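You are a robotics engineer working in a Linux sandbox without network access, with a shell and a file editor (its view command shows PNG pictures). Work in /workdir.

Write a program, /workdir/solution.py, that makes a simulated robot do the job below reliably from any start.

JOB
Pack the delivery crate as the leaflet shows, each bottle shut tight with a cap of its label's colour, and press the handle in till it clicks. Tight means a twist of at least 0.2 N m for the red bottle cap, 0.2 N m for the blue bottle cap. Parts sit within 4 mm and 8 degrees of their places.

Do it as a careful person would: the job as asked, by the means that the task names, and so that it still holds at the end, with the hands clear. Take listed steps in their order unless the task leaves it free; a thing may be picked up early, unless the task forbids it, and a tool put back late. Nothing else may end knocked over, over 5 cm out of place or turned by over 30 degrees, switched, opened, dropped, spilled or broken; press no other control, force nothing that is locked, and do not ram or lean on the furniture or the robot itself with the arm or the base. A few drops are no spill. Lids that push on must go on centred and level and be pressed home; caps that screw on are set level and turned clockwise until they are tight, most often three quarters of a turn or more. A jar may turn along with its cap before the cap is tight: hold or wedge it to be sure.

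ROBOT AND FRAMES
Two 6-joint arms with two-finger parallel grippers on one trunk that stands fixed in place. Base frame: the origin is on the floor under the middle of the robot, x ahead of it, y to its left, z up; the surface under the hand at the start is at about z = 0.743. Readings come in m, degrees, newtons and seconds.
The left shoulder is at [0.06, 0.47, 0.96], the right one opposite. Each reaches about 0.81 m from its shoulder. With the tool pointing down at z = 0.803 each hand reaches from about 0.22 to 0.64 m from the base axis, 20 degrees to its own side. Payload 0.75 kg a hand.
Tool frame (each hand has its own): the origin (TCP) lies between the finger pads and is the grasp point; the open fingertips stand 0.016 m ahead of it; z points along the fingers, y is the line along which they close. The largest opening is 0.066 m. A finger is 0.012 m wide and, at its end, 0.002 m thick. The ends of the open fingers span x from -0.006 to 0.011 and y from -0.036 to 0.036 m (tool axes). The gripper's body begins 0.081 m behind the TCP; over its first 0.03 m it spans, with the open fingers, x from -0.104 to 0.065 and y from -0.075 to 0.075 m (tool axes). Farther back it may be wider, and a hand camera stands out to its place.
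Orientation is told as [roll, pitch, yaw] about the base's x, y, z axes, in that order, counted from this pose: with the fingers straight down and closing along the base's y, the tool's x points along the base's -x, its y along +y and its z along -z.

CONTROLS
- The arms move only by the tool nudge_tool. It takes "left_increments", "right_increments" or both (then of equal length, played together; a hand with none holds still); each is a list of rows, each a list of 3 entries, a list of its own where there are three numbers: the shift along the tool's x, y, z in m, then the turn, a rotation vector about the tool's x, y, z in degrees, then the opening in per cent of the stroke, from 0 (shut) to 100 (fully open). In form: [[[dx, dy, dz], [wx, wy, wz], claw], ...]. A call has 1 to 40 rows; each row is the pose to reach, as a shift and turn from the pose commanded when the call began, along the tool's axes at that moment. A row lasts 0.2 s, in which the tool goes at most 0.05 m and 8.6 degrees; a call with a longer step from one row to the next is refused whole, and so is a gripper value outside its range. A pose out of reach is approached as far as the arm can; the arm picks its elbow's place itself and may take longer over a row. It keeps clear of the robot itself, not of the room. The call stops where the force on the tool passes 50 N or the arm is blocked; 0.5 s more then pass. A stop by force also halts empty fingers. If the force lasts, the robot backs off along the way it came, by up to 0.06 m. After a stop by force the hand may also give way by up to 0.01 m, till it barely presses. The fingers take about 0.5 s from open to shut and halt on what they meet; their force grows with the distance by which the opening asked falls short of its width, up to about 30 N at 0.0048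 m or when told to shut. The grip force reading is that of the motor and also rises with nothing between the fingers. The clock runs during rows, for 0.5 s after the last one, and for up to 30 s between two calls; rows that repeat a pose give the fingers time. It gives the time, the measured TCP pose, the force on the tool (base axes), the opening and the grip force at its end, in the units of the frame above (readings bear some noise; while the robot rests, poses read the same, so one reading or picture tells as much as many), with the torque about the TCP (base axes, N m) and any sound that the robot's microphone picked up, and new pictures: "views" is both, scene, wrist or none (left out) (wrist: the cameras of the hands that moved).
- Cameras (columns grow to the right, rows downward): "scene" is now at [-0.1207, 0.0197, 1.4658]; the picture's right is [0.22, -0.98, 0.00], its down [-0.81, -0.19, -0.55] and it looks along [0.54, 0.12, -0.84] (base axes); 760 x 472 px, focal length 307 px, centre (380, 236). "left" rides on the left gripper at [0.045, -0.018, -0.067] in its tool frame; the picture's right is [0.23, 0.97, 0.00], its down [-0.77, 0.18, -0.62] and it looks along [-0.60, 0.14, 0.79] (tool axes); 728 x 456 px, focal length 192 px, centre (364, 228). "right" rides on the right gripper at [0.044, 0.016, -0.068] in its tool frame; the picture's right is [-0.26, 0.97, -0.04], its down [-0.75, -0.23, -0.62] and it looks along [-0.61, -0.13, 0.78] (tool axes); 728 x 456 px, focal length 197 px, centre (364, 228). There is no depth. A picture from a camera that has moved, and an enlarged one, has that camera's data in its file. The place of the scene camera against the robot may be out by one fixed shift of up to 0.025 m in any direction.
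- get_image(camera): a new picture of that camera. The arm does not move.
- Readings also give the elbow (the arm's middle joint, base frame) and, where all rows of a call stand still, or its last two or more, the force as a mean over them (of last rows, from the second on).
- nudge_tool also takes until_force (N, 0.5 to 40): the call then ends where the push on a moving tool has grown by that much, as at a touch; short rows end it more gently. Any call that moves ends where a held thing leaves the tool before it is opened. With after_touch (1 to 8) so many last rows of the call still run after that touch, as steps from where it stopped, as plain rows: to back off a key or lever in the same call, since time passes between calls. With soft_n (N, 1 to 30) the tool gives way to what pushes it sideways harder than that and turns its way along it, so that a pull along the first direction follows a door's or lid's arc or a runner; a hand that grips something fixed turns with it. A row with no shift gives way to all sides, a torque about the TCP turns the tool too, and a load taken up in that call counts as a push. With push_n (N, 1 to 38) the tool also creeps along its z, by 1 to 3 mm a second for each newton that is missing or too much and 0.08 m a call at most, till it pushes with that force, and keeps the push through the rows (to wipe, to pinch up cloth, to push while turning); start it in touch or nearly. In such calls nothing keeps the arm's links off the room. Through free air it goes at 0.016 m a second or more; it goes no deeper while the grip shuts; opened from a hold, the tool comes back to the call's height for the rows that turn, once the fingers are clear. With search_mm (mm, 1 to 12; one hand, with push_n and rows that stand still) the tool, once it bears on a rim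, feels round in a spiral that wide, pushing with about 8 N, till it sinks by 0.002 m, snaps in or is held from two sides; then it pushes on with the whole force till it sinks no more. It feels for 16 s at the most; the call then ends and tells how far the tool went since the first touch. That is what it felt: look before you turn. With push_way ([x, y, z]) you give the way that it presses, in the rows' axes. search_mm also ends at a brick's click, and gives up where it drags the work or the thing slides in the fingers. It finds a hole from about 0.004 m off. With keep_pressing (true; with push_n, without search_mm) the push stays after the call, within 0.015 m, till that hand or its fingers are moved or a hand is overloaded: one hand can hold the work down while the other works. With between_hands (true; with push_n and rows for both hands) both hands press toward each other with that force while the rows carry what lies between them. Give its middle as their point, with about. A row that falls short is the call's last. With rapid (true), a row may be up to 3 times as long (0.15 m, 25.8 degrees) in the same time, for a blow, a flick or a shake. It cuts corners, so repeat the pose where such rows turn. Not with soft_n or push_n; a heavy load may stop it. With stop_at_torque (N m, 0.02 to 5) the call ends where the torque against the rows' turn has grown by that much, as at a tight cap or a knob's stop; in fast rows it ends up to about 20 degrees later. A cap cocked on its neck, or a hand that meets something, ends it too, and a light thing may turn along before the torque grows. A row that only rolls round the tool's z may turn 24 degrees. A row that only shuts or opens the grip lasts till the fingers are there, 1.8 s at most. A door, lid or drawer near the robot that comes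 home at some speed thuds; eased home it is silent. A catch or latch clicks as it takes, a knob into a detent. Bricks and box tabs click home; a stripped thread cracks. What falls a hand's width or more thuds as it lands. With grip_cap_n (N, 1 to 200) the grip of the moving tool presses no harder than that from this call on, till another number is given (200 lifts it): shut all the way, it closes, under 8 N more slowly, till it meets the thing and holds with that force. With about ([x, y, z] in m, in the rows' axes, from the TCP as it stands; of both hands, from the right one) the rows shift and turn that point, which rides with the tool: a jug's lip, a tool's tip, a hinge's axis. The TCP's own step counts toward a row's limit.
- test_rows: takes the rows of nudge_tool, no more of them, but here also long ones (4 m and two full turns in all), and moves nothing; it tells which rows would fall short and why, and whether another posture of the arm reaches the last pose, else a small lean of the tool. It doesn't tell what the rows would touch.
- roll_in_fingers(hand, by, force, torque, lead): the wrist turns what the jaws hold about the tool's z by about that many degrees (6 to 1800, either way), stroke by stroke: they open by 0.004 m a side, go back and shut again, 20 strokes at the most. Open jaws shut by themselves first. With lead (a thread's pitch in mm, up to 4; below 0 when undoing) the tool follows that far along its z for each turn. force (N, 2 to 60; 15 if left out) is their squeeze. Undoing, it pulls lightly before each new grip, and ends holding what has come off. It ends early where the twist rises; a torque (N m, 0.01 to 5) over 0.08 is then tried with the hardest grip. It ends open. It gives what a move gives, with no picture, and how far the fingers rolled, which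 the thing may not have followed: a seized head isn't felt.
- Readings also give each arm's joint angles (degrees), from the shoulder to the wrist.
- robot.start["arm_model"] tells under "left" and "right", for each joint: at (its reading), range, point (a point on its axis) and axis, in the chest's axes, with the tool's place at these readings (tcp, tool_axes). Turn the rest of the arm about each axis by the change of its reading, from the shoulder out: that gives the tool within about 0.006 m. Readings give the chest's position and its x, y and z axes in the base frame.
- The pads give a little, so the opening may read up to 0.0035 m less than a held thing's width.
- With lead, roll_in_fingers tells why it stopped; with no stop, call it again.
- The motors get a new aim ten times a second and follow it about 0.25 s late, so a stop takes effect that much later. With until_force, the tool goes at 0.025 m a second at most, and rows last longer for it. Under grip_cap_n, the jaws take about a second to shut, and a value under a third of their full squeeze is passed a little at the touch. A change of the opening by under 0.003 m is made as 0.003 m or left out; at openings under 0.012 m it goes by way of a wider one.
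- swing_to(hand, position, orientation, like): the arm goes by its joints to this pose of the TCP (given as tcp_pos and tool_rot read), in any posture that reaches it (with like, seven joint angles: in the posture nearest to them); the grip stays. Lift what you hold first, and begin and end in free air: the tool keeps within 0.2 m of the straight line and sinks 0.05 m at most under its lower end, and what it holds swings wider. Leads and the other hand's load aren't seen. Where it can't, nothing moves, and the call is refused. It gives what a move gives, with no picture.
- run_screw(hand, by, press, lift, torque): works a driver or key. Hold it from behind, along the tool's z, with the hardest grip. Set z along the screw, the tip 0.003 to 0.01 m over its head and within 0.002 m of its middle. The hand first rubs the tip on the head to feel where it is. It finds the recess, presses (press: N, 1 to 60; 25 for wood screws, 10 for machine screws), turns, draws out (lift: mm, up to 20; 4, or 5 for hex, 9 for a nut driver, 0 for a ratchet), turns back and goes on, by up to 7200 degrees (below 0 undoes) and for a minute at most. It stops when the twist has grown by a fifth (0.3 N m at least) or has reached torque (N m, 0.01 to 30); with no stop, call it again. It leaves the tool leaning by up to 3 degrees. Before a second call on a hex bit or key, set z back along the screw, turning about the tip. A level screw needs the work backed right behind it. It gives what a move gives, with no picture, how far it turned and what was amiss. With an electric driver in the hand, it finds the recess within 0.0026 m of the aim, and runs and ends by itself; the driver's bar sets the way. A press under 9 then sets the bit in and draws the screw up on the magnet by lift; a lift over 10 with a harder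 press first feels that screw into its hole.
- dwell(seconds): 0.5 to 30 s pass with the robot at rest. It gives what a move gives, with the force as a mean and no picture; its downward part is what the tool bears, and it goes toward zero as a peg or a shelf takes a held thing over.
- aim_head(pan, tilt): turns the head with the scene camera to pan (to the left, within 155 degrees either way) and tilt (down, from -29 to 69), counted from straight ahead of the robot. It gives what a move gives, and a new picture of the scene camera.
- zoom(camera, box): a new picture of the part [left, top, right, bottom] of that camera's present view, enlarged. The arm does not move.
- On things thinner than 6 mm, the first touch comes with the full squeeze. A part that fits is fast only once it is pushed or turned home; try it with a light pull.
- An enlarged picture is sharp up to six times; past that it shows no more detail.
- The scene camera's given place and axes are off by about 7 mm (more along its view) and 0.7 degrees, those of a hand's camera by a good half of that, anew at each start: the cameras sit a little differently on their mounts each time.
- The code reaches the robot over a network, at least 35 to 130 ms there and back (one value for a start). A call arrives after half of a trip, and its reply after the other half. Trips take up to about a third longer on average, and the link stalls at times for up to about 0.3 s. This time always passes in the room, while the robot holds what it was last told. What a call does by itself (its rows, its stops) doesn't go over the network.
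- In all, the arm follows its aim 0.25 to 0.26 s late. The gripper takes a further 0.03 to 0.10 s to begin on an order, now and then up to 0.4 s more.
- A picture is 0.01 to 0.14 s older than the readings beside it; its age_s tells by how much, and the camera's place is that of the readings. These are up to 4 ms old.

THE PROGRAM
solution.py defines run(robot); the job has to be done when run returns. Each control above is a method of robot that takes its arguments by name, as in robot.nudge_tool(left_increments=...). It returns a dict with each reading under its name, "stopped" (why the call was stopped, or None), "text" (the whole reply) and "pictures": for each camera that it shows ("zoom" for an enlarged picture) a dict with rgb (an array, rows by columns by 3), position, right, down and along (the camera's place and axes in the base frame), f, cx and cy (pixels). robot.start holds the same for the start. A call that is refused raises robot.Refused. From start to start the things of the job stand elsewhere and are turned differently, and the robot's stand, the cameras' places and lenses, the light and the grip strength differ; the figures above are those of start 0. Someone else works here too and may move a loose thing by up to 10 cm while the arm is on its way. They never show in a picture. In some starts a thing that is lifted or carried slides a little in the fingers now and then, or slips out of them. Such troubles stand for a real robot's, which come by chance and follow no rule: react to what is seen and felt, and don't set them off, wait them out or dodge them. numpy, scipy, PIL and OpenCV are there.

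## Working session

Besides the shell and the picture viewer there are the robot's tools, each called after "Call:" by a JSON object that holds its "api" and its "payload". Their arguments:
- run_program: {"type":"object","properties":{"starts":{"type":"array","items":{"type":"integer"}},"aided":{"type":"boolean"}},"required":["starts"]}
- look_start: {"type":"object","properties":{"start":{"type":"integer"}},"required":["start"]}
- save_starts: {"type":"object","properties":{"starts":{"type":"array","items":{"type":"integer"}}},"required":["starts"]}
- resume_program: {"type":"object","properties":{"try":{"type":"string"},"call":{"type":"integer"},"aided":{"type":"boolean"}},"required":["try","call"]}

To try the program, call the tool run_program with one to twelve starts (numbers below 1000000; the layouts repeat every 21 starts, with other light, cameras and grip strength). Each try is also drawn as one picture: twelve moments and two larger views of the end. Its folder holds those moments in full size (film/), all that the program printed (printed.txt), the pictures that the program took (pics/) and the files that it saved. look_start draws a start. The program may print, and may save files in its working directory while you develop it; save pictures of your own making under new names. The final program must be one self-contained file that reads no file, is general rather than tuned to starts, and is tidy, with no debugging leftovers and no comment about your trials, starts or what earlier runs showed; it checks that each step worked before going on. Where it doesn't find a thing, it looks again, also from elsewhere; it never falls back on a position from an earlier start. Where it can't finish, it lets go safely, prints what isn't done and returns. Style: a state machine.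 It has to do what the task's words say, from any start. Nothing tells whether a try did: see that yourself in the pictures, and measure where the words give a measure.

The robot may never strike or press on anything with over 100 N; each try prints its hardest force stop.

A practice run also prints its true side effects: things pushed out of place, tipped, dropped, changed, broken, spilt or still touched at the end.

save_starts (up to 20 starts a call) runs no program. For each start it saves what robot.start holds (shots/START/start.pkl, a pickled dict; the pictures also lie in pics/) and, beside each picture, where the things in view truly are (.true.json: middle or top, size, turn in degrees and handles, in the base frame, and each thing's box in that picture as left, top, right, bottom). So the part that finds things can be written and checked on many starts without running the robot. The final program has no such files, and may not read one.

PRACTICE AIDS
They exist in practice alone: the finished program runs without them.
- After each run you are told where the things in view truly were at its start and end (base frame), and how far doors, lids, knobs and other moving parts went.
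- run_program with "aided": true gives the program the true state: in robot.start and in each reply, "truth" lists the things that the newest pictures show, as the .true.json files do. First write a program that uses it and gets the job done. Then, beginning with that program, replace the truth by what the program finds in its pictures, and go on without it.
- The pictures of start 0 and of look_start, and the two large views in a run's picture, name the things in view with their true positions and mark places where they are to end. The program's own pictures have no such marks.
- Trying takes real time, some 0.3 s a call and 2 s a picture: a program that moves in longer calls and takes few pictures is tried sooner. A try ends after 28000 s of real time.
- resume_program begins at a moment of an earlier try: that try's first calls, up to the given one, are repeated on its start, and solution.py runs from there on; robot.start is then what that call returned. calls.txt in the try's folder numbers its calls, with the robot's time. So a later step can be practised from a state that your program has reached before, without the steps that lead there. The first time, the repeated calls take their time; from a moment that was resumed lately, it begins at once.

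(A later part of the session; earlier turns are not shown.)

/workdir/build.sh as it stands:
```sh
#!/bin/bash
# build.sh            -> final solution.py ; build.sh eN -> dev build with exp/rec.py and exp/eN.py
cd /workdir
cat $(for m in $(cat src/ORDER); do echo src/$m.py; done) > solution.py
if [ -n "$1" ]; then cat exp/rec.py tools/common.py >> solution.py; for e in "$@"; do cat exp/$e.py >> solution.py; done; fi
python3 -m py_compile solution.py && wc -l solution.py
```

```bash
cd /workdir; grep -h "not where it was" runs/0{26,30,34,42}_*/printed.txt | sort | uniq -c; grep -l "not where it was" runs/0{26,30,34,42}_*/printed.txt; grep -c search runs/0{26,30,34,42}_*/trace.txt | tr '\n' ' '; cat tools/ev.sh; cat exp/trace.py exp/e11.py; df -h /workdir | tail -1
```

```text
      2 approach: the red cap is not where it was
      1 approach: the short divider is not where it was
runs/026_start2/printed.txt
runs/030_start11/printed.txt
runs/026_start0/trace.txt:0 runs/026_start1/trace.txt:0 runs/026_start2/trace.txt:0 runs/026_start4/trace.txt:0 runs/030_start10/trace.txt:0 runs/030_start11/trace.txt:0 runs/030_start12/trace.txt:0 runs/030_start5/trace.txt:0 runs/030_start6/trace.txt:0 runs/030_start7/trace.txt:0 runs/030_start8/trace.txt:0 runs/030_start9/trace.txt:0 runs/034_start13/trace.txt:0 runs/034_start14/trace.txt:0 runs/034_start15/trace.txt:0 runs/034_start16/trace.txt:0 runs/034_start17/trace.txt:0 runs/034_start18/trace.txt:0 runs/034_start19/trace.txt:0 runs/034_start20/trace.txt:0 runs/042_start1011/trace.txt:0 runs/042_start1012/trace.txt:0 runs/042_start1016/trace.txt:0 runs/042_start1018/trace.txt:0 runs/042_start1020/trace.txt:0 runs/042_start2022/trace.txt:0 runs/042_start35007/trace.txt:0 runs/042_start999998/trace.txt:0 #!/bin/bash
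# ev.sh run-prefix : important events
for d in $(ls -dv /workdir/runs/$1*); do echo "== ${d##*/}: $(grep '!!' $d/trace.txt | grep -v 'SETBACK the .* arm was stopped' | sed -E 's/^([-0-9]+ )*([0-9]+) !!/\2/; s/stopped in row ([0-9]+) \((.).* hand\): the (held thing left|arm was blocked).*/\3 r\1/; s/\.0//g; s/SETBACK the/SB/; s/ is not in sight/ unseen/' | tr '\n' '|' | tr -s ' ')"; done

# ---- dev tracing: writes trace.txt, overlays and state pickles
import re, resource, traceback
def T_(*a): print(re.sub(r'-?\b0\.0\b','0',re.sub(r'\[ ','[',re.sub(r'(?<=\S) +',' ',' '.join(map(str,(_R.n,*a)))))),file=_TR,flush=True)
def short(b): return ''.join(x[0] for x in b.shape.name.upper().split())
STATES='survey plan search approach grasp bring set_down enter sink release tighten press recover inspect report'.split()
_KEEP={}
def _wrap(cls,name,make):
    o=_KEEP.setdefault((cls,name),cls.__dict__[name]); f=make(o)
    if not isinstance(f,property): f.__name__=name
    setattr(cls,name,f)
class Halt(BaseException): pass
def instrument(R,job,pics=True,out='trace.txt',stop=lambda job,name:False,save=True):
    global _R,_TR; _R=R; _TR=open(out,'w') if out else sys.stdout
    np.set_printoptions(precision=1,floatmode='fixed'); last=[]
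    def off(): return rel(job.carry.thing,job.carry.goal.pose) if job.carry else np.ones(6)*999
    def err(w,t):
        B=true_bodies(R.last.get('truth') or [],w.crate.scale); c=[b for b in B if b.shape is CRATE]; m=[b for b in B if b.shape is t.shape and norm(b.middle-t.middle)<.03]
        if not(c and m): return ''
        b=min(m,key=lambda b:norm(b.middle-t.middle)); d=((t.middle-w.crate.middle)-(np.array(b.centre)-c[0].middle))/MM
        return 'ERR %s'%d.round().astype(int) if abs(d).max()>2.2+2*(t.shape in (HANDLE,ICE_PACK)) else 'ok'
    def look(o):
        def f(*a): last[:]=o(*a); return list(last)
        return f
    def sight(o):
        def f(w,arm,t,sp,*hosts):
            before={b:b.T for b in (t,*hosts)}; r=o(w,arm,t,sp,*hosts); tr=step_to(np.eye(4),arm.trim)[:3]/MM
            T_(' fit %.2f'%r,err(w,t),*['%s%s'%(short(b),d if b is t else d[[0,1,5]]) for b in before if abs(d:=step_to(np.eye(4),inverse(before[b])@b.T)/UN).max()>.9],*['trim',tr]*int(abs(tr).max()>2),('off %s'%off()) if job.carry and job.carry.thing is t and norm(off()[:3])<100 else '')
            if pics: cv2.imwrite('a%d.jpg'%R.n,np.hstack([overlay(p,w.things,w.things)[:456] for p in last]),[cv2.IMWRITE_JPEG_QUALITY,92])
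            last.clear(); return r
        return f
    def follow(o):
        def f(a,path,*b,**k):
            r=o(a,path,*b,**k); e=step_to(a.tool(path[-1]),a.hand.T)/UN; near=a.load and norm(off()[:3])<100
            if abs(e).max()>3.5 or near or abs(a.force).max()>12: T_(' move',*(['off',off()] if near else ['err',e]),'F',a.force.round().astype(int),'w %.1f'%(a.width/MM))
            return r
        return f
    def set_jaws(o):
        def f(a,w):
            r=o(a,w)
            if not w: T_(' shut %.1f'%(a.width/MM))
            return r
        return f
    def twist(o):
        def f(a): v=o.fget(a); print('%.0f'%(v*100),end=' ',file=_TR); return v
        return property(f)
    def call(o):
        def f(s,c,**k):
            r=o(s,c,**k)
            if r.get('heard') or r.get('stopped'): T_(' !!',r.get('heard') or '',r.get('stopped') or '')
            return r
        return f
    def stock(o):
        def f(w,*a):
            b={t:t.middle for t in w.things}; o(w,*a)
            for t in b:
                if t not in w.things: T_(' !! gone',short(t),(b[t]/MM).round())
                elif norm(t.middle-b[t])>3*MM: T_(' !! shifted',short(t),(t.middle-b[t])/MM)
            for t in w.things:
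                if t not in b: T_(' !! found',short(t),(t.middle/MM).round(),'lean %.0f'%(lean_of(t.pose)/DEG),err(w,t))
        return f
    def state(o):
        def f(j):
            name=o.__name__; c=j.carry
            if save: save_state((j,name),'s%d.pkl'%R.n) if not os.path.exists('s%d.pkl'%R.n) else 0
            if stop(j,name): raise Halt
            T_(name.upper(),*([c.grip.arm.side,short(c.thing),'cost %.1f open %.0f'%(c.cost,c.grip.opening/MM),'tilt %.0f %.0f'%(180-lean_of(c.thing.pose@c.grip.T)/DEG,180-lean_of(c.goal.pose@c.grip.T)/DEG),j.seat.at if j.depth else 'air' if c.onward else 'table'] if name=='approach' else []))
            try: return o(j)
            except Setback as e: T_(' !! SETBACK',e); raise
        return f
    def stroke(o):
        def f(p,cap): r=o(p,cap); T_(' stroke',r[0].side,'tilt %.0f'%(180-lean_of(r[1])/DEG),r[2]); return r
        return f
    for cls,name,make in [(Workplace,'look',look),(Workplace,'sight',sight),(Workplace,'take_stock',stock),(Workplace,'search',stock),(Arm,'follow',follow),(Arm,'set_jaws',set_jaws),(Arm,'twist',twist),(Rig,'call',call),(Planner,'stroke',stroke)]+[(Job,n,state) for n in STATES]: _wrap(cls,name,make)
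def drive(R,job,state='survey'):
    try: job.run(getattr(job,state))
    except Halt: pass
    except Exception: T_('!! CRASH',traceback.format_exc()); raise
    finally:
        u=resource.getrusage(0); T_('!! end %.0fs cpu %.0fs %.0f MB'%(time.time()-R.t0,u.ru_utime+u.ru_stime,u.ru_maxrss/1024),'undone',sum(not s.done for s in job.seats))
def resume(robot,run,n,**k):
    R=Rec(robot); R.n=n; job,name=load_state(f'/workdir/runs/{run}/s{n}.pkl',R); instrument(R,job,**k); return R,job,name
def tr(R,name,near=None):
    c=[x for x in R.last.get('truth') or [] if name in x['name']]
    if near is not None and c: c=[min(c,key=lambda x:norm(np.subtract(x['centre'],near)))]
    return [(x['centre'],x['yaw'],x['tilt']) for x in c]
def run(robot):
    R=Rec(robot); job=Job(R); instrument(R,job,pics=False); drive(R,job)
/dev/vda        252G   22G   60G  27% /
```

```bash
cd /workdir/tools; export OMP_NUM_THREADS=1; python3 mc.py 56 76 25 > ../tmp/mc_c.txt 2>&1; cat ../tmp/mc_a.txt ../tmp/mc_c.txt
```

```text
9 L9  | BB[5] r w31 t70/70>SEAT NOWAY(load True)
done 42 1085s
done 20 565s
```

```bash
cd /workdir; for p in 026 030 034 042; do grep -H -E "gone|shifted|found" runs/${p}_*/trace.txt | sed 's/runs.//; s/.trace.txt//; s/ !! //' | sed -E 's/:([-0-9]+ )*([0-9]+) /:\2 /' | awk -F: '{a[$1]=a[$1]"|"$2} END{for(k in a) print k,substr(a[k],1,330)}'; done | sort
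```

```text
026_start0 |236gone RB [649.0 203.0 816.0]|288found RB [654.0 205.0 816.0] lean 0 
026_start1 |99shifted RB [4.2 1.4 0]|99gone RB [675.0 -136.0 818.0]|151found RB [677.0 -135.0 818.0] lean 0 |198shifted SD [-3.3 -0.1 0]|241gone RB [668.0 156.0 818.0]|250found RB [670.0 159.0 818.0] lean 0 
026_start2 |690gone RC [300.0 144.0 748.0]|697found RC [295.0 76.0 748.0] lean 0 
026_start4 |56gone RB [611.0 95.0 799.0]|106found RB [611.0 95.0 799.0] lean 0 |326gone RB [611.0 94.0 799.0]|376found RB [611.0 95.0 799.0] lean 0 |434gone RB [611.0 95.0 799.0]|484found RB [611.0 95.0 799.0] lean 0 
030_start10 |1133found H [384.0 -204.0 744.0] lean 90 
030_start11 |186found SD [438.0 236.0 765.0] lean 0 |654shifted IP [2.2 3.7 0]|654shifted IP [2.9 -1.5 0]|654shifted BB [-1.7 3.2 0]|654shifted RB [6.3 4.3 0]|654shifted RB [6.9 -0.9 0]|654shifted SD [4.1 1.4 0]|699shifted C [8.9 6.7 0]|699shifted IP [9.0 10.0 0]|699shifted IP [8.6 3.3 0]|699shifted BB [3.6 3.7 0]|699shifted BB [3.9 10.2 0]
030_start5 |58shifted SD [3.8 -0.3 0]|202gone RB [579.0 198.0 807.0]|211found RB [582.0 203.0 807.0] lean 0 
030_start6 |481found RB [510.0 -71.0 814.0] lean 0 
030_start8 |346shifted RB [3.7 -1.4 0]
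034_start13 |312found BB [387.0 386.0 796.0] lean 0 
034_start15 |349found RB [539.0 277.0 800.0] lean 0 
034_start17 |483found BB [540.0 -90.0 763.0] lean 90 |981found RC [289.0 -80.0 746.0] lean 180 
034_start19 |112gone BB [696.0 88.0 815.0]|122found BB [697.0 88.0 814.0] lean 0 
034_start20 |141shifted SD [-3.9 0.7 0]
042_start1011 |143shifted SD [-3.4 0.7 0]
042_start1012 |157shifted SD [-3.2 1.6 0]
042_start1016 |454shifted RB [3.3 -1.4 0]
042_start2022 |155shifted SD [-3.1 -0.5 0]
042_start35007 |189shifted RB [-2.5 2.6 0]
```

```bash
cd /workdir; rm -rf runs/04*/pics; ./build.sh trace e11; python3 -c "import solution"
```

```text
2436 solution.py
```

Call:
{"api": "run_program", "payload": {"starts": [2112,2108,2101,2102,2105,2107,2109,2111], "aided": true}}

```text
start 2112: the program ran to its end; ended at 1131 s after 1032 calls; force stops 0; side effects: none; picture: runs/043_start2112/film.png
truly, at the start (base frame, m): long divider middle [0.374, 0.38, 0.776], turned 111.0 degrees; short divider middle [0.356, 0.368, 0.776], turned 114.0 degrees; ice pack middle [0.632, 0.024, 0.791], turned 63.0 degrees; short divider middle [0.323, 0.353, 0.776], turned 114.0 degrees; ice pack middle [0.475, 0.329, 0.791], turned -61.0 degrees; black coffee bottle middle [0.703, 0.23, 0.811], turned -156.0 degrees; black coffee bottle middle [0.367, 0.205, 0.811], turned 56.0 degrees; milk coffee bottle middle [0.544, 0.431, 0.811], turned -170.0 degrees; milk coffee bottle middle [0.659, -0.115, 0.811], turned -73.0 degrees; red bottle cap middle [0.447, -0.029, 0.755], turned 130.0 degrees; red bottle cap middle [0.404, 0.053, 0.755], turned -4.0 degrees; blue bottle cap middle [0.684, 0.096, 0.755], turned -81.0 degrees; blue bottle cap middle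 [0.367, 0.002, 0.755], turned -71.0 degrees; carrying handle middle [0.468, -0.17, 0.756], turned -83.0 degrees; slotted stand middle [0.356, 0.368, 0.756], turned -66.0 degrees; delivery crate middle [0.53, 0.194, 0.778], turned -116.0 degrees
truly, at the end (base frame, m): ice pack middle [0.461, 0.209, 0.801], turned -116.0 degrees; short divider middle [0.493, 0.21, 0.779], turned 153.0 degrees; ice pack middle [0.512, 0.184, 0.801], turned -117.0 degrees; black coffee bottle middle [0.48, 0.249, 0.82], turned -119.0 degrees; black coffee bottle middle [0.532, 0.222, 0.82], turned 64.0 degrees; milk coffee bottle middle [0.492, 0.144, 0.82], turned 152.0 degrees; milk coffee bottle middle [0.441, 0.169, 0.82], turned -30.0 degrees; red bottle cap middle [0.48, 0.249, 0.879], turned 89.0 degrees; red bottle cap middle [0.532, 0.222, 0.879], turned -14.0 degrees; blue bottle cap middle [0.441, 0.169, 0.879], turned -93.0 degrees; blue bottle cap middle [0.492, 0.144, 0.879], turned -83.0 degrees; carrying handle middle [0.486, 0.196, 0.853], turned 64.0 degrees; slotted stand middle [0.354, 0.368, 0.756], turned -66.0 degrees; blue drip filter middle [0.449, -0.32, 0.775], turned -83.0 degrees; gold filter lid middle [0.455, -0.417, 0.761], turned -114.0 degrees; locking peg middle [0.494, -0.507, 0.755], turned -81.0 degrees
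the blue cap is tight at 0.65 N m
the red cap is tight at 0.69 N m
the blue cap is tight at 0.63 N m
the red cap is tight at 0.75 N m
the handle has clicked in
the crate is packed

start 2108: the program ran to its end; ended at 1407 s after 1242 calls; force stops 0; side effects: none; picture: runs/043_start2108/film.png
truly, at the start (base frame, m): long divider middle [0.474, 0.322, 0.766], turned -110.0 degrees; short divider middle [0.435, 0.336, 0.766], turned 70.0 degrees; ice pack middle [0.686, 0.198, 0.784], turned -112.0 degrees; short divider middle [0.396, 0.35, 0.766], turned -110.0 degrees; ice pack middle [0.651, 0.297, 0.784], turned 4.0 degrees; black coffee bottle middle [0.655, -0.054, 0.806], turned 112.0 degrees; black coffee bottle middle [0.546, -0.164, 0.806], turned -92.0 degrees; milk coffee bottle middle [0.632, 0.035, 0.806], turned -133.0 degrees; milk coffee bottle middle [0.325, -0.023, 0.806], turned -104.0 degrees; red bottle cap middle [0.63, 0.152, 0.743], turned 143.0 degrees; red bottle cap middle [0.368, 0.163, 0.743], turned -96.0 degrees; blue bottle cap middle [0.283, -0.087, 0.743], turned -35.0 degrees; blue bottle cap middle [0.373, 0.074, 0.743], turned -50.0 degrees; carrying handle middle [0.391, -0.19, 0.744], turned -103.0 degrees; slotted stand middle [0.435, 0.336, 0.744], turned -110.0 degrees; delivery crate middle [0.496, 0.079, 0.768], turned -97.0 degrees
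truly, at the end (base frame, m): ice pack middle [0.529, 0.075, 0.794], turned -99.0 degrees; ice pack middle [0.466, 0.086, 0.794], turned 81.0 degrees; black coffee bottle middle [0.473, 0.135, 0.816], turned -103.0 degrees; black coffee bottle middle [0.537, 0.124, 0.816], turned 79.0 degrees; milk coffee bottle middle [0.456, 0.036, 0.816], turned 169.0 degrees; milk coffee bottle middle [0.521, 0.026, 0.816], turned -101.0 degrees; red bottle cap middle [0.473, 0.135, 0.882], turned -34.0 degrees; red bottle cap middle [0.537, 0.124, 0.882], turned 83.0 degrees; blue bottle cap middle [0.456, 0.036, 0.882], turned -105.0 degrees; blue bottle cap middle [0.521, 0.026, 0.882], turned 161.0 degrees; carrying handle middle [0.497, 0.081, 0.853], turned 81.0 degrees; blue drip filter middle [0.288, -0.349, 0.765], turned -114.0 degrees; red drip filter middle [0.421, -0.374, 0.765], turned -72.0 degrees; gold filter lid middle [0.269, -0.437, 0.748], turned -70.0 degrees; slotted stand middle [0.432, 0.337, 0.744], turned -111.0 degrees; blue filter lid middle [0.411, -0.502, 0.748], turned -69.0 degrees
sink: the left arm was stopped: stopped in row 4 (left hand): the held thing left the tool; the commanded pose is now the measured one
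grasp: the left arm was stopped: stopped in row 3 (left hand): the held thing left the tool; the commanded pose is now the measured one
grasp: the left arm was stopped: stopped in row 3 (left hand): the held thing left the tool; the commanded pose is now the measured one
the blue cap is tight at 0.60 N m
the blue cap is tight at 0.79 N m
the red cap is tight at 0.82 N m
the red cap is tight at 0.82 N m
the handle has clicked in
the crate is packed

start 2101: the program ran to its end; ended at 1171 s after 1073 calls; force stops 0; side effects: none; picture: runs/043_start2101/film.png
truly, at the start (base frame, m): long divider middle [0.448, 0.368, 0.777], turned 105.0 degrees; short divider middle [0.406, 0.357, 0.777], turned 105.0 degrees; ice pack middle [0.597, -0.172, 0.795], turned 27.0 degrees; short divider middle [0.364, 0.346, 0.777], turned 105.0 degrees; ice pack middle [0.555, -0.292, 0.795], turned 161.0 degrees; black coffee bottle middle [0.671, 0.17, 0.818], turned 15.0 degrees; black coffee bottle middle [0.681, -0.125, 0.818], turned -81.0 degrees; milk coffee bottle middle [0.653, 0.02, 0.818], turned 153.0 degrees; milk coffee bottle middle [0.612, 0.342, 0.818], turned 130.0 degrees; red bottle cap middle [0.336, 0.035, 0.753], turned 28.0 degrees; red bottle cap middle [0.388, 0.237, 0.753], turned 63.0 degrees; blue bottle cap middle [0.289, -0.184, 0.753], turned -21.0 degrees; blue bottle cap middle [0.538, 0.219, 0.753], turned 165.0 degrees; carrying handle middle [0.425, -0.2, 0.754], turned -89.0 degrees; locking peg middle [0.375, -0.585, 0.753], turned -123.0 degrees; slotted stand middle [0.406, 0.357, 0.754], turned -75.0 degrees
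truly, at the end (base frame, m): long divider middle [0.482, 0.066, 0.781], turned 102.0 degrees; short divider middle [0.478, 0.083, 0.781], turned -168.0 degrees; ice pack middle [0.449, 0.06, 0.806], turned 102.0 degrees; short divider middle [0.485, 0.048, 0.781], turned 12.0 degrees; ice pack middle [0.515, 0.073, 0.806], turned 102.0 degrees; black coffee bottle middle [0.504, 0.123, 0.829], turned 10.0 degrees; black coffee bottle middle [0.438, 0.109, 0.829], turned -81.0 degrees; milk coffee bottle middle [0.459, 0.008, 0.829], turned -170.0 degrees; milk coffee bottle middle [0.525, 0.022, 0.829], turned 100.0 degrees; red bottle cap middle [0.504, 0.123, 0.897], turned -50.0 degrees; red bottle cap middle [0.438, 0.109, 0.897], turned -64.0 degrees; blue bottle cap middle [0.459, 0.008, 0.897], turned 124.0 degrees; blue bottle cap middle [0.525, 0.022, 0.897], turned 100.0 degrees; carrying handle middle [0.482, 0.066, 0.866], turned 102.0 degrees; blue drip filter middle [0.311, -0.398, 0.774], turned -112.0 degrees; red drip filter middle [0.463, -0.378, 0.774], turned -67.0 degrees
the blue cap is tight at 0.54 N m
the blue cap is tight at 0.66 N m
the red cap is tight at 0.52 N m
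the red cap is tight at 0.60 N m
the handle has clicked in
the crate is packed

start 2102: the program ran to its end; ended at 1173 s after 1045 calls; force stops 0; side effects: none; picture: runs/043_start2102/film.png
truly, at the start (base frame, m): long divider middle [0.355, 0.268, 0.769], turned 87.0 degrees; short divider middle [0.317, 0.271, 0.769], turned 87.0 degrees; ice pack middle [0.544, 0.387, 0.785], turned -99.0 degrees; short divider middle [0.279, 0.273, 0.769], turned 87.0 degrees; ice pack middle [0.642, 0.066, 0.785], turned -136.0 degrees; black coffee bottle middle [0.633, -0.105, 0.805], turned 142.0 degrees; black coffee bottle middle [0.595, -0.194, 0.805], turned 6.0 degrees; milk coffee bottle middle [0.441, 0.278, 0.805], turned 54.0 degrees; milk coffee bottle middle [0.604, 0.181, 0.805], turned -160.0 degrees; red bottle cap middle [0.615, 0.26, 0.748], turned 143.0 degrees; red bottle cap middle [0.302, 0.143, 0.748], turned 77.0 degrees; blue bottle cap middle [0.308, -0.097, 0.748], turned 83.0 degrees; blue bottle cap middle [0.585, 0.319, 0.748], turned 152.0 degrees; carrying handle middle [0.43, -0.118, 0.749], turned -80.0 degrees; delivery crate middle [0.491, 0.123, 0.771], turned -78.0 degrees; slotted stand middle [0.317, 0.271, 0.749], turned -93.0 degrees
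truly, at the end (base frame, m): long divider middle [0.492, 0.122, 0.773], turned -79.0 degrees; short divider middle [0.488, 0.138, 0.773], turned -169.0 degrees; ice pack middle [0.521, 0.127, 0.795], turned -79.0 degrees; short divider middle [0.494, 0.107, 0.773], turned 11.0 degrees; ice pack middle [0.462, 0.117, 0.795], turned -81.0 degrees; black coffee bottle middle [0.454, 0.162, 0.815], turned -173.0 degrees; black coffee bottle middle [0.512, 0.172, 0.815], turned 9.0 degrees; milk coffee bottle middle [0.529, 0.083, 0.815], turned 99.0 degrees; milk coffee bottle middle [0.47, 0.072, 0.815], turned -171.0 degrees; red bottle cap middle [0.454, 0.162, 0.875], turned 29.0 degrees; red bottle cap middle [0.512, 0.172, 0.875], turned -4.0 degrees; blue bottle cap middle [0.47, 0.072, 0.875], turned 17.0 degrees; blue bottle cap middle [0.529, 0.083, 0.875], turned 71.0 degrees; carrying handle middle [0.491, 0.122, 0.848], turned 101.0 degrees; gold filter lid middle [0.397, -0.412, 0.754], turned -89.0 degrees; blue drip filter middle [0.381, -0.298, 0.769], turned -116.0 degrees
the blue cap is tight at 1.09 N m
the blue cap is tight at 0.54 N m
the red cap is tight at 0.84 N m
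the red cap is tight at 0.79 N m
the handle has clicked in
the crate is packed

start 2105: the program ran to its end; ended at 1197 s after 990 calls; force stops 0; side effects: none; picture: runs/043_start2105/film.png
truly, at the start (base frame, m): long divider middle [0.379, 0.267, 0.764], turned 85.0 degrees; short divider middle [0.337, 0.271, 0.764], turned 85.0 degrees; ice pack middle [0.59, 0.318, 0.782], turned -164.0 degrees; short divider middle [0.314, 0.27, 0.764], turned 88.0 degrees; ice pack middle [0.564, -0.221, 0.782], turned -56.0 degrees; black coffee bottle middle [0.585, 0.203, 0.804], turned 44.0 degrees; black coffee bottle middle [0.534, -0.327, 0.804], turned -178.0 degrees; milk coffee bottle middle [0.566, -0.117, 0.804], turned -174.0 degrees; milk coffee bottle middle [0.573, 0.016, 0.804], turned -156.0 degrees; red bottle cap middle [0.314, 0.109, 0.741], turned -34.0 degrees; red bottle cap middle [0.313, -0.03, 0.741], turned 25.0 degrees; blue bottle cap middle [0.488, 0.183, 0.741], turned 7.0 degrees; blue bottle cap middle [0.28, 0.155, 0.741], turned -165.0 degrees; carrying handle middle [0.326, -0.205, 0.742], turned -95.0 degrees; delivery crate middle [0.439, 0.031, 0.767], turned -95.0 degrees; slotted stand middle [0.337, 0.271, 0.742], turned -95.0 degrees
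truly, at the end (base frame, m): short divider middle [0.437, 0.011, 0.769], turned 173.0 degrees; ice pack middle [0.472, 0.024, 0.793], turned -97.0 degrees; ice pack middle [0.407, 0.033, 0.793], turned -97.0 degrees; black coffee bottle middle [0.478, 0.075, 0.815], turned -9.0 degrees; black coffee bottle middle [0.414, 0.082, 0.815], turned -96.0 degrees; milk coffee bottle middle [0.466, -0.025, 0.815], turned 171.0 degrees; milk coffee bottle middle [0.401, -0.017, 0.815], turned 170.0 degrees; red bottle cap middle [0.478, 0.075, 0.881], turned -103.0 degrees; red bottle cap middle [0.414, 0.082, 0.881], turned -46.0 degrees; blue bottle cap middle [0.466, -0.025, 0.881], turned -7.0 degrees; blue bottle cap middle [0.401, -0.017, 0.881], turned -11.0 degrees; carrying handle middle [0.439, 0.029, 0.851], turned 83.0 degrees; red drip filter middle [0.39, -0.404, 0.762], turned -72.0 degrees; blue drip filter middle [0.232, -0.365, 0.762], turned -120.0 degrees; slotted stand middle [0.335, 0.271, 0.742], turned -95.0 degrees; gold drip filter middle [0.494, -0.429, 0.762], turned -74.0 degrees
the blue cap is tight at 0.59 N m
the red cap is tight at 0.73 N m
the blue cap is tight at 0.83 N m
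the red cap is tight at 0.56 N m
the handle has clicked in
the crate is packed

start 2107: the program ran to its end; ended at 1235 s after 1121 calls; force stops 0; side effects: none; picture: runs/043_start2107/film.png
truly, at the start (base frame, m): long divider middle [0.375, 0.288, 0.772], turned -99.0 degrees; short divider middle [0.351, 0.283, 0.772], turned 79.0 degrees; ice pack middle [0.437, 0.152, 0.788], turned 104.0 degrees; short divider middle [0.313, 0.291, 0.772], turned 79.0 degrees; ice pack middle [0.615, 0.309, 0.788], turned -143.0 degrees; black coffee bottle middle [0.457, 0.308, 0.809], turned 104.0 degrees; black coffee bottle middle [0.575, 0.169, 0.809], turned 83.0 degrees; milk coffee bottle middle [0.641, -0.048, 0.809], turned 21.0 degrees; milk coffee bottle middle [0.659, -0.216, 0.809], turned 43.0 degrees; red bottle cap middle [0.294, 0.01, 0.75], turned -155.0 degrees; red bottle cap middle [0.26, -0.192, 0.75], turned 136.0 degrees; blue bottle cap middle [0.304, -0.081, 0.75], turned -134.0 degrees; blue bottle cap middle [0.355, 0.036, 0.75], turned 76.0 degrees; carrying handle middle [0.452, -0.262, 0.751], turned -86.0 degrees; delivery crate middle [0.475, -0.01, 0.774], turned -108.0 degrees; slotted stand middle [0.351, 0.283, 0.751], turned -101.0 degrees
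truly, at the end (base frame, m): ice pack middle [0.446, -0.001, 0.798], turned 72.0 degrees; ice pack middle [0.503, -0.021, 0.798], turned -109.0 degrees; black coffee bottle middle [0.462, 0.043, 0.819], turned 158.0 degrees; black coffee bottle middle [0.519, 0.023, 0.819], turned 69.0 degrees; milk coffee bottle middle [0.432, -0.045, 0.819], turned -23.0 degrees; milk coffee bottle middle [0.489, -0.065, 0.819], turned 69.0 degrees; red bottle cap middle [0.519, 0.023, 0.88], turned 137.0 degrees; red bottle cap middle [0.462, 0.043, 0.88], turned 172.0 degrees; blue bottle cap middle [0.489, -0.065, 0.88], turned 142.0 degrees; blue bottle cap middle [0.432, -0.045, 0.88], turned -71.0 degrees; carrying handle middle [0.475, -0.011, 0.852], turned 71.0 degrees; red drip filter middle [0.364, -0.452, 0.772], turned -56.0 degrees; blue drip filter middle [0.257, -0.403, 0.772], turned -106.0 degrees; gold filter lid middle [0.269, -0.506, 0.756], turned -87.0 degrees; slotted stand middle [0.349, 0.285, 0.751], turned -100.0 degrees; blue filter lid middle [0.384, -0.54, 0.756], turned -62.0 degrees
the red cap is tight at 0.61 N m
the red cap is tight at 0.56 N m
the blue cap is tight at 0.53 N m
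the blue cap is tight at 0.56 N m
the handle has clicked in
the crate is packed

start 2109: the program ran to its end; ended at 1246 s after 1114 calls; force stops 0; side effects: none; picture: runs/043_start2109/film.png
truly, at the start (base frame, m): long divider middle [0.508, 0.28, 0.779], turned 110.0 degrees; short divider middle [0.486, 0.264, 0.779], turned 110.0 degrees; ice pack middle [0.616, -0.28, 0.796], turned 140.0 degrees; short divider middle [0.43, 0.252, 0.779], turned 110.0 degrees; ice pack middle [0.677, 0.131, 0.796], turned 12.0 degrees; black coffee bottle middle [0.633, 0.331, 0.818], turned -135.0 degrees; black coffee bottle middle [0.544, -0.205, 0.818], turned 70.0 degrees; milk coffee bottle middle [0.638, -0.018, 0.818], turned 159.0 degrees; milk coffee bottle middle [0.508, -0.352, 0.818], turned -94.0 degrees; red bottle cap middle [0.598, -0.133, 0.755], turned -120.0 degrees; red bottle cap middle [0.338, 0.014, 0.755], turned -139.0 degrees; blue bottle cap middle [0.326, -0.109, 0.755], turned 119.0 degrees; blue bottle cap middle [0.341, 0.094, 0.755], turned -101.0 degrees; carrying handle middle [0.377, -0.265, 0.757], turned -95.0 degrees; slotted stand middle [0.469, 0.266, 0.757], turned -70.0 degrees; delivery crate middle [0.494, 0.051, 0.781], turned -113.0 degrees
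truly, at the end (base frame, m): ice pack middle [0.524, 0.038, 0.806], turned -113.0 degrees; ice pack middle [0.465, 0.062, 0.806], turned 68.0 degrees; black coffee bottle middle [0.543, 0.083, 0.828], turned -115.0 degrees; black coffee bottle middle [0.485, 0.107, 0.828], turned 155.0 degrees; milk coffee bottle middle [0.447, 0.017, 0.828], turned -116.0 degrees; milk coffee bottle middle [0.505, -0.008, 0.828], turned -115.0 degrees; red bottle cap middle [0.485, 0.107, 0.893], turned 151.0 degrees; red bottle cap middle [0.543, 0.083, 0.893], turned 132.0 degrees; blue bottle cap middle [0.505, -0.008, 0.893], turned -31.0 degrees; blue bottle cap middle [0.447, 0.017, 0.893], turned -119.0 degrees; carrying handle middle [0.495, 0.05, 0.864], turned 68.0 degrees; blue drip filter middle [0.281, -0.432, 0.775], turned -113.0 degrees; red drip filter middle [0.409, -0.444, 0.775], turned -96.0 degrees; gold filter lid middle [0.289, -0.523, 0.761], turned -60.0 degrees; blue filter lid middle [0.411, -0.57, 0.761], turned -74.0 degrees; slotted stand middle [0.468, 0.266, 0.757], turned -70.0 degrees
bring: the right arm was stopped: stopped in row 17 (right hand): the arm was blocked; the commanded pose is now the measured one
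the blue cap is tight at 0.66 N m
the red cap is tight at 0.67 N m
the blue cap is tight at 0.52 N m
the red cap is tight at 0.71 N m
the handle has clicked in
the crate is packed

start 2111: the program ran to its end; ended at 1261 s after 1119 calls; force stops 0; side effects: none; picture: runs/043_start2111/film.png
truly, at the start (base frame, m): long divider middle [0.47, 0.171, 0.765], turned 28.0 degrees; short divider middle [0.452, 0.205, 0.765], turned 28.0 degrees; ice pack middle [0.595, 0.249, 0.781], turned 85.0 degrees; short divider middle [0.434, 0.24, 0.765], turned 28.0 degrees; ice pack middle [0.311, 0.005, 0.781], turned -17.0 degrees; black coffee bottle middle [0.489, -0.36, 0.802], turned -3.0 degrees; black coffee bottle middle [0.634, 0.38, 0.802], turned 111.0 degrees; milk coffee bottle middle [0.67, -0.048, 0.802], turned -117.0 degrees; milk coffee bottle middle [0.542, -0.245, 0.802], turned -110.0 degrees; red bottle cap middle [0.359, -0.008, 0.743], turned 35.0 degrees; red bottle cap middle [0.332, -0.078, 0.743], turned 19.0 degrees; blue bottle cap middle [0.542, 0.337, 0.743], turned 168.0 degrees; blue bottle cap middle [0.595, -0.174, 0.743], turned -141.0 degrees; carrying handle middle [0.379, -0.235, 0.744], turned -99.0 degrees; gold filter lid middle [0.297, -0.553, 0.749], turned -83.0 degrees; locking peg middle [0.253, -0.648, 0.744], turned -105.0 degrees
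truly, at the end (base frame, m): long divider middle [0.512, 0.013, 0.768], turned -83.0 degrees; short divider middle [0.514, -0.003, 0.768], turned 7.0 degrees; ice pack middle [0.482, 0.009, 0.791], turned 98.0 degrees; short divider middle [0.509, 0.029, 0.768], turned 7.0 degrees; ice pack middle [0.541, 0.017, 0.791], turned 97.0 degrees; black coffee bottle middle [0.476, 0.055, 0.811], turned 94.0 degrees; black coffee bottle middle [0.536, 0.063, 0.811], turned 96.0 degrees; milk coffee bottle middle [0.488, -0.037, 0.811], turned -176.0 degrees; milk coffee bottle middle [0.548, -0.029, 0.811], turned -84.0 degrees; red bottle cap middle [0.536, 0.063, 0.873], turned -47.0 degrees; red bottle cap middle [0.476, 0.055, 0.873], turned -111.0 degrees; blue bottle cap middle [0.488, -0.037, 0.873], turned -80.0 degrees; blue bottle cap middle [0.548, -0.029, 0.873], turned 121.0 degrees; carrying handle middle [0.512, 0.013, 0.845], turned 98.0 degrees; blue drip filter middle [0.285, -0.408, 0.767], turned -128.0 degrees; red drip filter middle [0.398, -0.415, 0.767], turned -71.0 degrees
the blue cap is tight at 0.59 N m
the red cap is tight at 0.57 N m
the blue cap is tight at 0.58 N m
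the red cap is tight at 0.60 N m
the handle has clicked in
the crate is packed
```

```bash
cd /workdir; export OMP_NUM_THREADS=1; bash tools/ev.sh 043; cd tools; python3 judge.py 043; cat tr.sh
```

```text
== 043_start2101: 57 shifted SD [5.6 2.8 0]|111 shifted RB [2.9 1 0]|156 shifted SD [-3.2 -1.4 0]|258 shifted RB [4.4 0.8 0]|303 shifted RB [4.1 -1.6 0]|1034 snap |1073 end 1640s cpu 232s 321 MB undone 0|
== 043_start2102: 1024 snap |1045 end 1559s cpu 216s 376 MB undone 0|
== 043_start2105: 969 snap |990 end 1616s cpu 244s 362 MB undone 0|
== 043_start2107: 1100 snap |1121 end 1779s cpu 260s 321 MB undone 0|
== 043_start2108: 115 held thing left r4|133 found LD [492 81 770] lean 0 |367 held thing left r3|385 found BB [321 -27 806] lean 0 |599 held thing left r3|616 found RB [268 21 806] lean 0 |1221 snap |1242 end 1959s cpu 297s 378 MB undone 0|
== 043_start2109: 423 arm was blocked r17|1093 snap |1114 end 1697s cpu 218s 299 MB undone 0|
== 043_start2111: 1098 snap |1119 end 1750s cpu 220s 315 MB undone 0|
== 043_start2112: 117 shifted RB [1.9 -2.5 0]|1011 snap |1032 end 1601s cpu 221s 368 MB undone 0|
043_start2101 LD 0.0/+0/0 SD 1.0/+0/0 IP 1.0/+0/0 RB 1.1/+0/3 BB 1.2/+0/2 RC 1.1/-3/0 BC 1.2/-3/0 H 0.0/-1/0
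043_start2102 LD 1.0/-1/0 SD 0.9/-1/0 IP 1.3/-1/2 RB 1.0/-1/4 BB 1.0/-1/2 RC 1.0/-3/0 BC 1.0/-3/0 H 0.0/-1/0
043_start2105 LD 1.4/-1/0 SD 1.1/-1/0 IP 1.4/-1/0 RB 1.4/-1/2 BB 1.0/-1/3 RC 1.4/-4/0 BC 1.0/-4/0 H 0.0/-1/0
043_start2107 LD 1.0/-1/0 SD 0.8/-1/0 IP 0.6/-1/1 RB 0.6/-1/3 BB 0.9/-1/4 RC 0.6/-4/0 BC 0.9/-4/0 H 0.0/-2/0
043_start2108 LD 1.0/-0/0 SD 0.9/-0/0 IP 1.0/-0/0 RB 1.5/-0/4 BB 1.5/-0/2 RC 1.5/-3/0 BC 1.5/-3/0 H 0.0/-2/0
043_start2109 LD 1.0/-0/1 SD 0.6/-0/1 IP 0.6/-0/1 RB 1.2/-0/3 BB 1.0/-0/4 RC 1.2/-4/0 BC 1.0/-4/0 H 0.0/-1/0
043_start2111 LD 0.0/+0/1 SD 0.8/+0/1 IP 0.8/+0/1 RB 0.9/+0/4 BB 0.9/+0/4 RC 0.9/-3/0 BC 0.9/-3/0 H 0.0/-1/0
043_start2112 LD 1.0/-0/1 SD 1.0/-0/1 IP 0.9/-0/1 RB 1.7/-0/3 BB 0.7/-0/4 RC 1.7/-3/0 BC 0.7/-3/0 H 0.0/-2/0
#!/bin/bash
# tr.sh run from to : trace lines
awk -v a=$2 -v b=$3 '{n=0; for(i=1;i<=NF&&$i~/^-?[0-9]+$/;i++)n=$i; if(n>=a&&n<=b)print}' /workdir/runs/$1/trace.txt | cut -c1-170
```

```bash
cd /workdir; bash tools/tr.sh 043_start2109 400 470; echo; bash tools/tr.sh 043_start2108 98 150; grep -n -E "^ *42[0-6]\b" runs/043_start2109/calls.txt | cut -c1-260
```

```text
404 fit 0.83 ok RB[-1.0 -1.1 0 0 0 0] off [-1.0 -1.1 0 0 0 0]
404 PLAN
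407 APPROACH right BB cost 2.9 open 66 tilt 50 50 (48, -30.8, 10)
415 fit 0.82 ok 
415 GRASP
417 shut 27.3
418 move err [-1.6 0.2 -4.4 -0.1 0.3 0.3] F [0 1 -7] w 27.2
422 fit 0.88 ok 
422 BRING
423 !! stopped in row 17 (right hand): the arm was blocked; the commanded pose is now the measured one
423 !! SETBACK the right arm was stopped: stopped in row 17 (right hand): the arm was blocked; the commanded pose is now the measured one
423 RECOVER
425 shut 27.2
425 BRING
427 move off [-4.5 -3.2 10.6 -0.1 0.6 0.1] F [7 0 -6] w 27.2
427 SET_DOWN
431 fit 0.87 BB[-1.2 -0.8 0.4 -0.4 0.4 -0.9] off [-5.6 -2.8 9.8 -0.4 1.0 -0.8]
432 move off [-0.2 -3.3 0.1 -0.3 0.2 -0.1] F [-6 -1 1] w 27.2
433 move off [0.2 -3.2 0.2 0 -0.2 -0.5] F [6 -2 4] w 27.2
433 RELEASE
440 fit 0.86 trim [0.8 0.7 2.2] off [-0.2 -3.0 0 0 0 -1.2]
440 PLAN
443 APPROACH right BB cost 1.0 open 66 tilt 30 30 (48, -30.8, 10)
449 fit 0.86 
449 GRASP
451 shut 27.2
452 move err [-0.5 -0.1 -3.7 -0.1 0.4 0.2] F [-1 0 -8] w 27.2
456 fit 0.86 
456 BRING
457 move off [-2.3 3.7 64.7 0.1 0.9 0.5] F [1 2 -2] w 27.2
457 ENTER
461 fit 0.85 ok BB[1.3 1.2 -0.8 0.6 -0.6 1.2] off [-0.6 4.8 63.2 0.8 0.2 1.8]
462 move off [-1.6 0.3 61.2 0.1 0.4 -0.1] F [6 6 -4] w 27.2
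463 move off [-1.5 0 57.4 0 0.2 -0.2] F [4 6 -4] w 27.2
464 move off [-1.6 -0.4 42.7 0 0.6 -0.4] F [1 1 -2] w 27.2
468 fit 0.89 ok BB[0.8 -0.9 -0.3 -0.4 -0.2 0.4] off [-0.7 -1.0 42.2 -0.3 0.3 0.1]
468 SINK
469 move off [-1.0 0.5 24.5 -0.1 0.3 0.1] F [2 2 -2] w 27.2
470 move off [-1.4 0.9 11.1 0.1 0.4 0.3] F [1 1 -3] w 27.2

102 fit 0.95 ok 
102 BRING
103 move off [-0.5 2.7 72.1 0 -0.1 -0.6] F [-3 2 0] w 5.1
103 ENTER
107 fit 0.93 ok off [-0.5 2.8 71.9 -0.1 0.3 -0.6]
108 move off [3.3 -0.1 70.4 0 -1.7 -0.1] F [-6 6 0] w 5.1
109 move off [1.5 -3.4 65.7 -0.5 -1.4 0] F [1 0 1] w 5.1
110 move off [-0.1 1.2 48.2 -0.2 -0.3 0] F [6 -5 -1] w 5.1
114 fit 0.89 ok off [-0.2 0.5 47.1 -0.3 -0.6 0]
114 SINK
115 !! stopped in row 4 (left hand): the held thing left the tool; the commanded pose is now the measured one
115 !! SETBACK the left arm was stopped: stopped in row 4 (left hand): the held thing left the tool; the commanded pose is now the measured one
115 RECOVER
117 shut 0
121 PLAN
126 SEARCH
133 !! found LD [492.0 81.0 770.0] lean 0 
133 PLAN
137 APPROACH left LD cost 1.2 open 30 tilt 20 20 (0, 0, 10)
143 fit 0.85 ok off [0.9 0.2 -0.1 0 0 0.1]
143 GRASP
145 shut 5.1
146 move off [1.7 -1.1 23.1 0 -0.2 -0.2] F [-1 0 -2] w 5.1
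150 fit 0.94 ok off [0.9 -0.5 23.5 -0.6 -0.3 0]
150 BRING
420:420 478.6 s zoom
421:421 478.7 s zoom
422:422 478.8 s get_image
423:423 483.6 s nudge_tool
424:424 484.4 s swing_to
425:425 485.5 s nudge_tool
426:426 489.6 s nudge_tool
```

```bash
cd /workdir/tools; export OMP_NUM_THREADS=1; cat dev.py | head -60; cat ../exp/rec.py | head -50
```

```text
import sys,pickle,os,time,json
sys.path.insert(0,'/workdir/tools')
for _m in open('/workdir/src/ORDER').read().split():
    exec(compile(open(f'/workdir/src/{_m}.py').read(),f'src/{_m}.py','exec'))
np.set_printoptions(suppress=True,linewidth=200,precision=2)
exec(open('/workdir/tools/common.py').read())
exec(open('/workdir/exp/rec.py').read())
def read_log(run):
    f=open(f'/workdir/runs/{run}/log.pkl','rb'); L=[]
    while True:
        try: L.append(pickle.load(f))
        except (EOFError,pickle.UnpicklingError): return L
def fat(r):
    r=dict(r)
    if r.get('pictures'): r['pictures']={k:{**v,'rgb':cv2.imdecode(v['rgb'],1)} for k,v in r['pictures'].items()}
    return r
class Diverged(BaseException): pass
class Replay:
    class Refused(Exception): pass
    def __init__(s,run,n=0): s.L=read_log(run); s.n=n; s.start=s.last=fat(s.L[0][2]); s.truth=s.start.get('truth'); s.t0=time.time()
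    def __getattr__(s,n):
        def f(**k):
            s.n+=1
            if s.n>=len(s.L) or s.L[s.n][0]!=n: raise Diverged((s.n,n))
            r=fat(s.L[s.n][2])
            if 'refused' in r: raise s.Refused(r['refused'])
            if r.get('truth'): s.truth=r['truth']
            if 'time' in r: s.last=r
            return r
        return f
exec(open('/workdir/exp/trace.py').read())
def replay(run,n,first=None):
    import glob
    first=min(int(os.path.basename(f)[1:-4]) for f in glob.glob(f'/workdir/runs/{run}/s[0-9]*.pkl')) if first is None else first
    R=Replay(run,n-first); job,name=load_state(f'/workdir/runs/{run}/s{n}.pkl',R); return R,job,getattr(job,name)

# ---- dev harness: records calls, saves/restores state
import pickle, time, sys, types, io, os
np.set_printoptions(suppress=True,linewidth=200,precision=2)
def _slim(r):
    r=dict(r)
    if r.get('pictures'): r['pictures']={k:{**v,'rgb':cv2.imencode('.png',v['rgb'],[cv2.IMWRITE_PNG_COMPRESSION,1])[1]} for k,v in r['pictures'].items()}
    return r
class Rec:
    def __init__(s,robot):
        s.r=robot; s.start=robot.start; s.Refused=robot.Refused; s.n=0; s.f=open('log.pkl','wb'); s.truth=robot.start.get('truth'); s.last=robot.start; s.t0=time.time()
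        pickle.dump(('start',{},_slim(robot.start)),s.f)
    def __getattr__(s,n):
        def f(**k):
            try: r=getattr(s.r,n)(**k)
            except s.Refused as e:
                pickle.dump((n,k,{'refused':str(e)}),s.f); s.f.flush(); s.n+=1; raise
            s.n+=1
            if r.get('truth'): s.truth=r['truth']
            if 'time' in r: s.last=r
            pickle.dump((n,k,_slim(r)),s.f); s.f.flush(); return r
        return f
def _named():
    d={}
    for k,v in list(globals().items()):
        if isinstance(v,type) and v.__module__==Frame.__module__ or isinstance(v,Shape) and k.isupper(): d[k]=v
        elif isinstance(v,dict) and k.isupper(): d.update({f'{k}[{a}]':b for a,b in v.items() if isinstance(b,Shape)})
    return d
def save_state(obj,name):
    ids={id(v):k for k,v in _named().items()}
    class P(pickle.Pickler):
        def persistent_id(s,o): return 'ROBOT' if type(o).__name__ in('Rec','Replay') else ids.get(id(o))
    with open(name,'wb') as f: P(f).dump(obj)
def load_state(name,robot=None):
    d=_named(); d['ROBOT']=robot
    class U(pickle.Unpickler):
        def persistent_load(s,k): return d[k]
    o=U(open(name,'rb')).load()
    if isinstance(o,tuple) and hasattr(o[0],'place'): o[0].place.__dict__.setdefault('last_seen',{}); o[0].place.__dict__.setdefault('random',np.random.default_rng(0))
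    if isinstance(o,tuple) and hasattr(o[0],'rig'): [a.__dict__.setdefault('press',0.0) for a in o[0].rig.arms]
    return o
def extra(r): return [l for l in r['text'].split('\n') if l and not l.startswith(('left','right','chest','head','time'))]
UN=np.r_[[MM]*3,[DEG]*3]
def shots(name,w,pics,bodies=None):
    sheet([overlay(p,bodies or w.things,w.things) for p in pics],len(pics),name+'.png')
def rel(b,T): return step_to(np.eye(4),inverse(T)@b.pose)/UN
```

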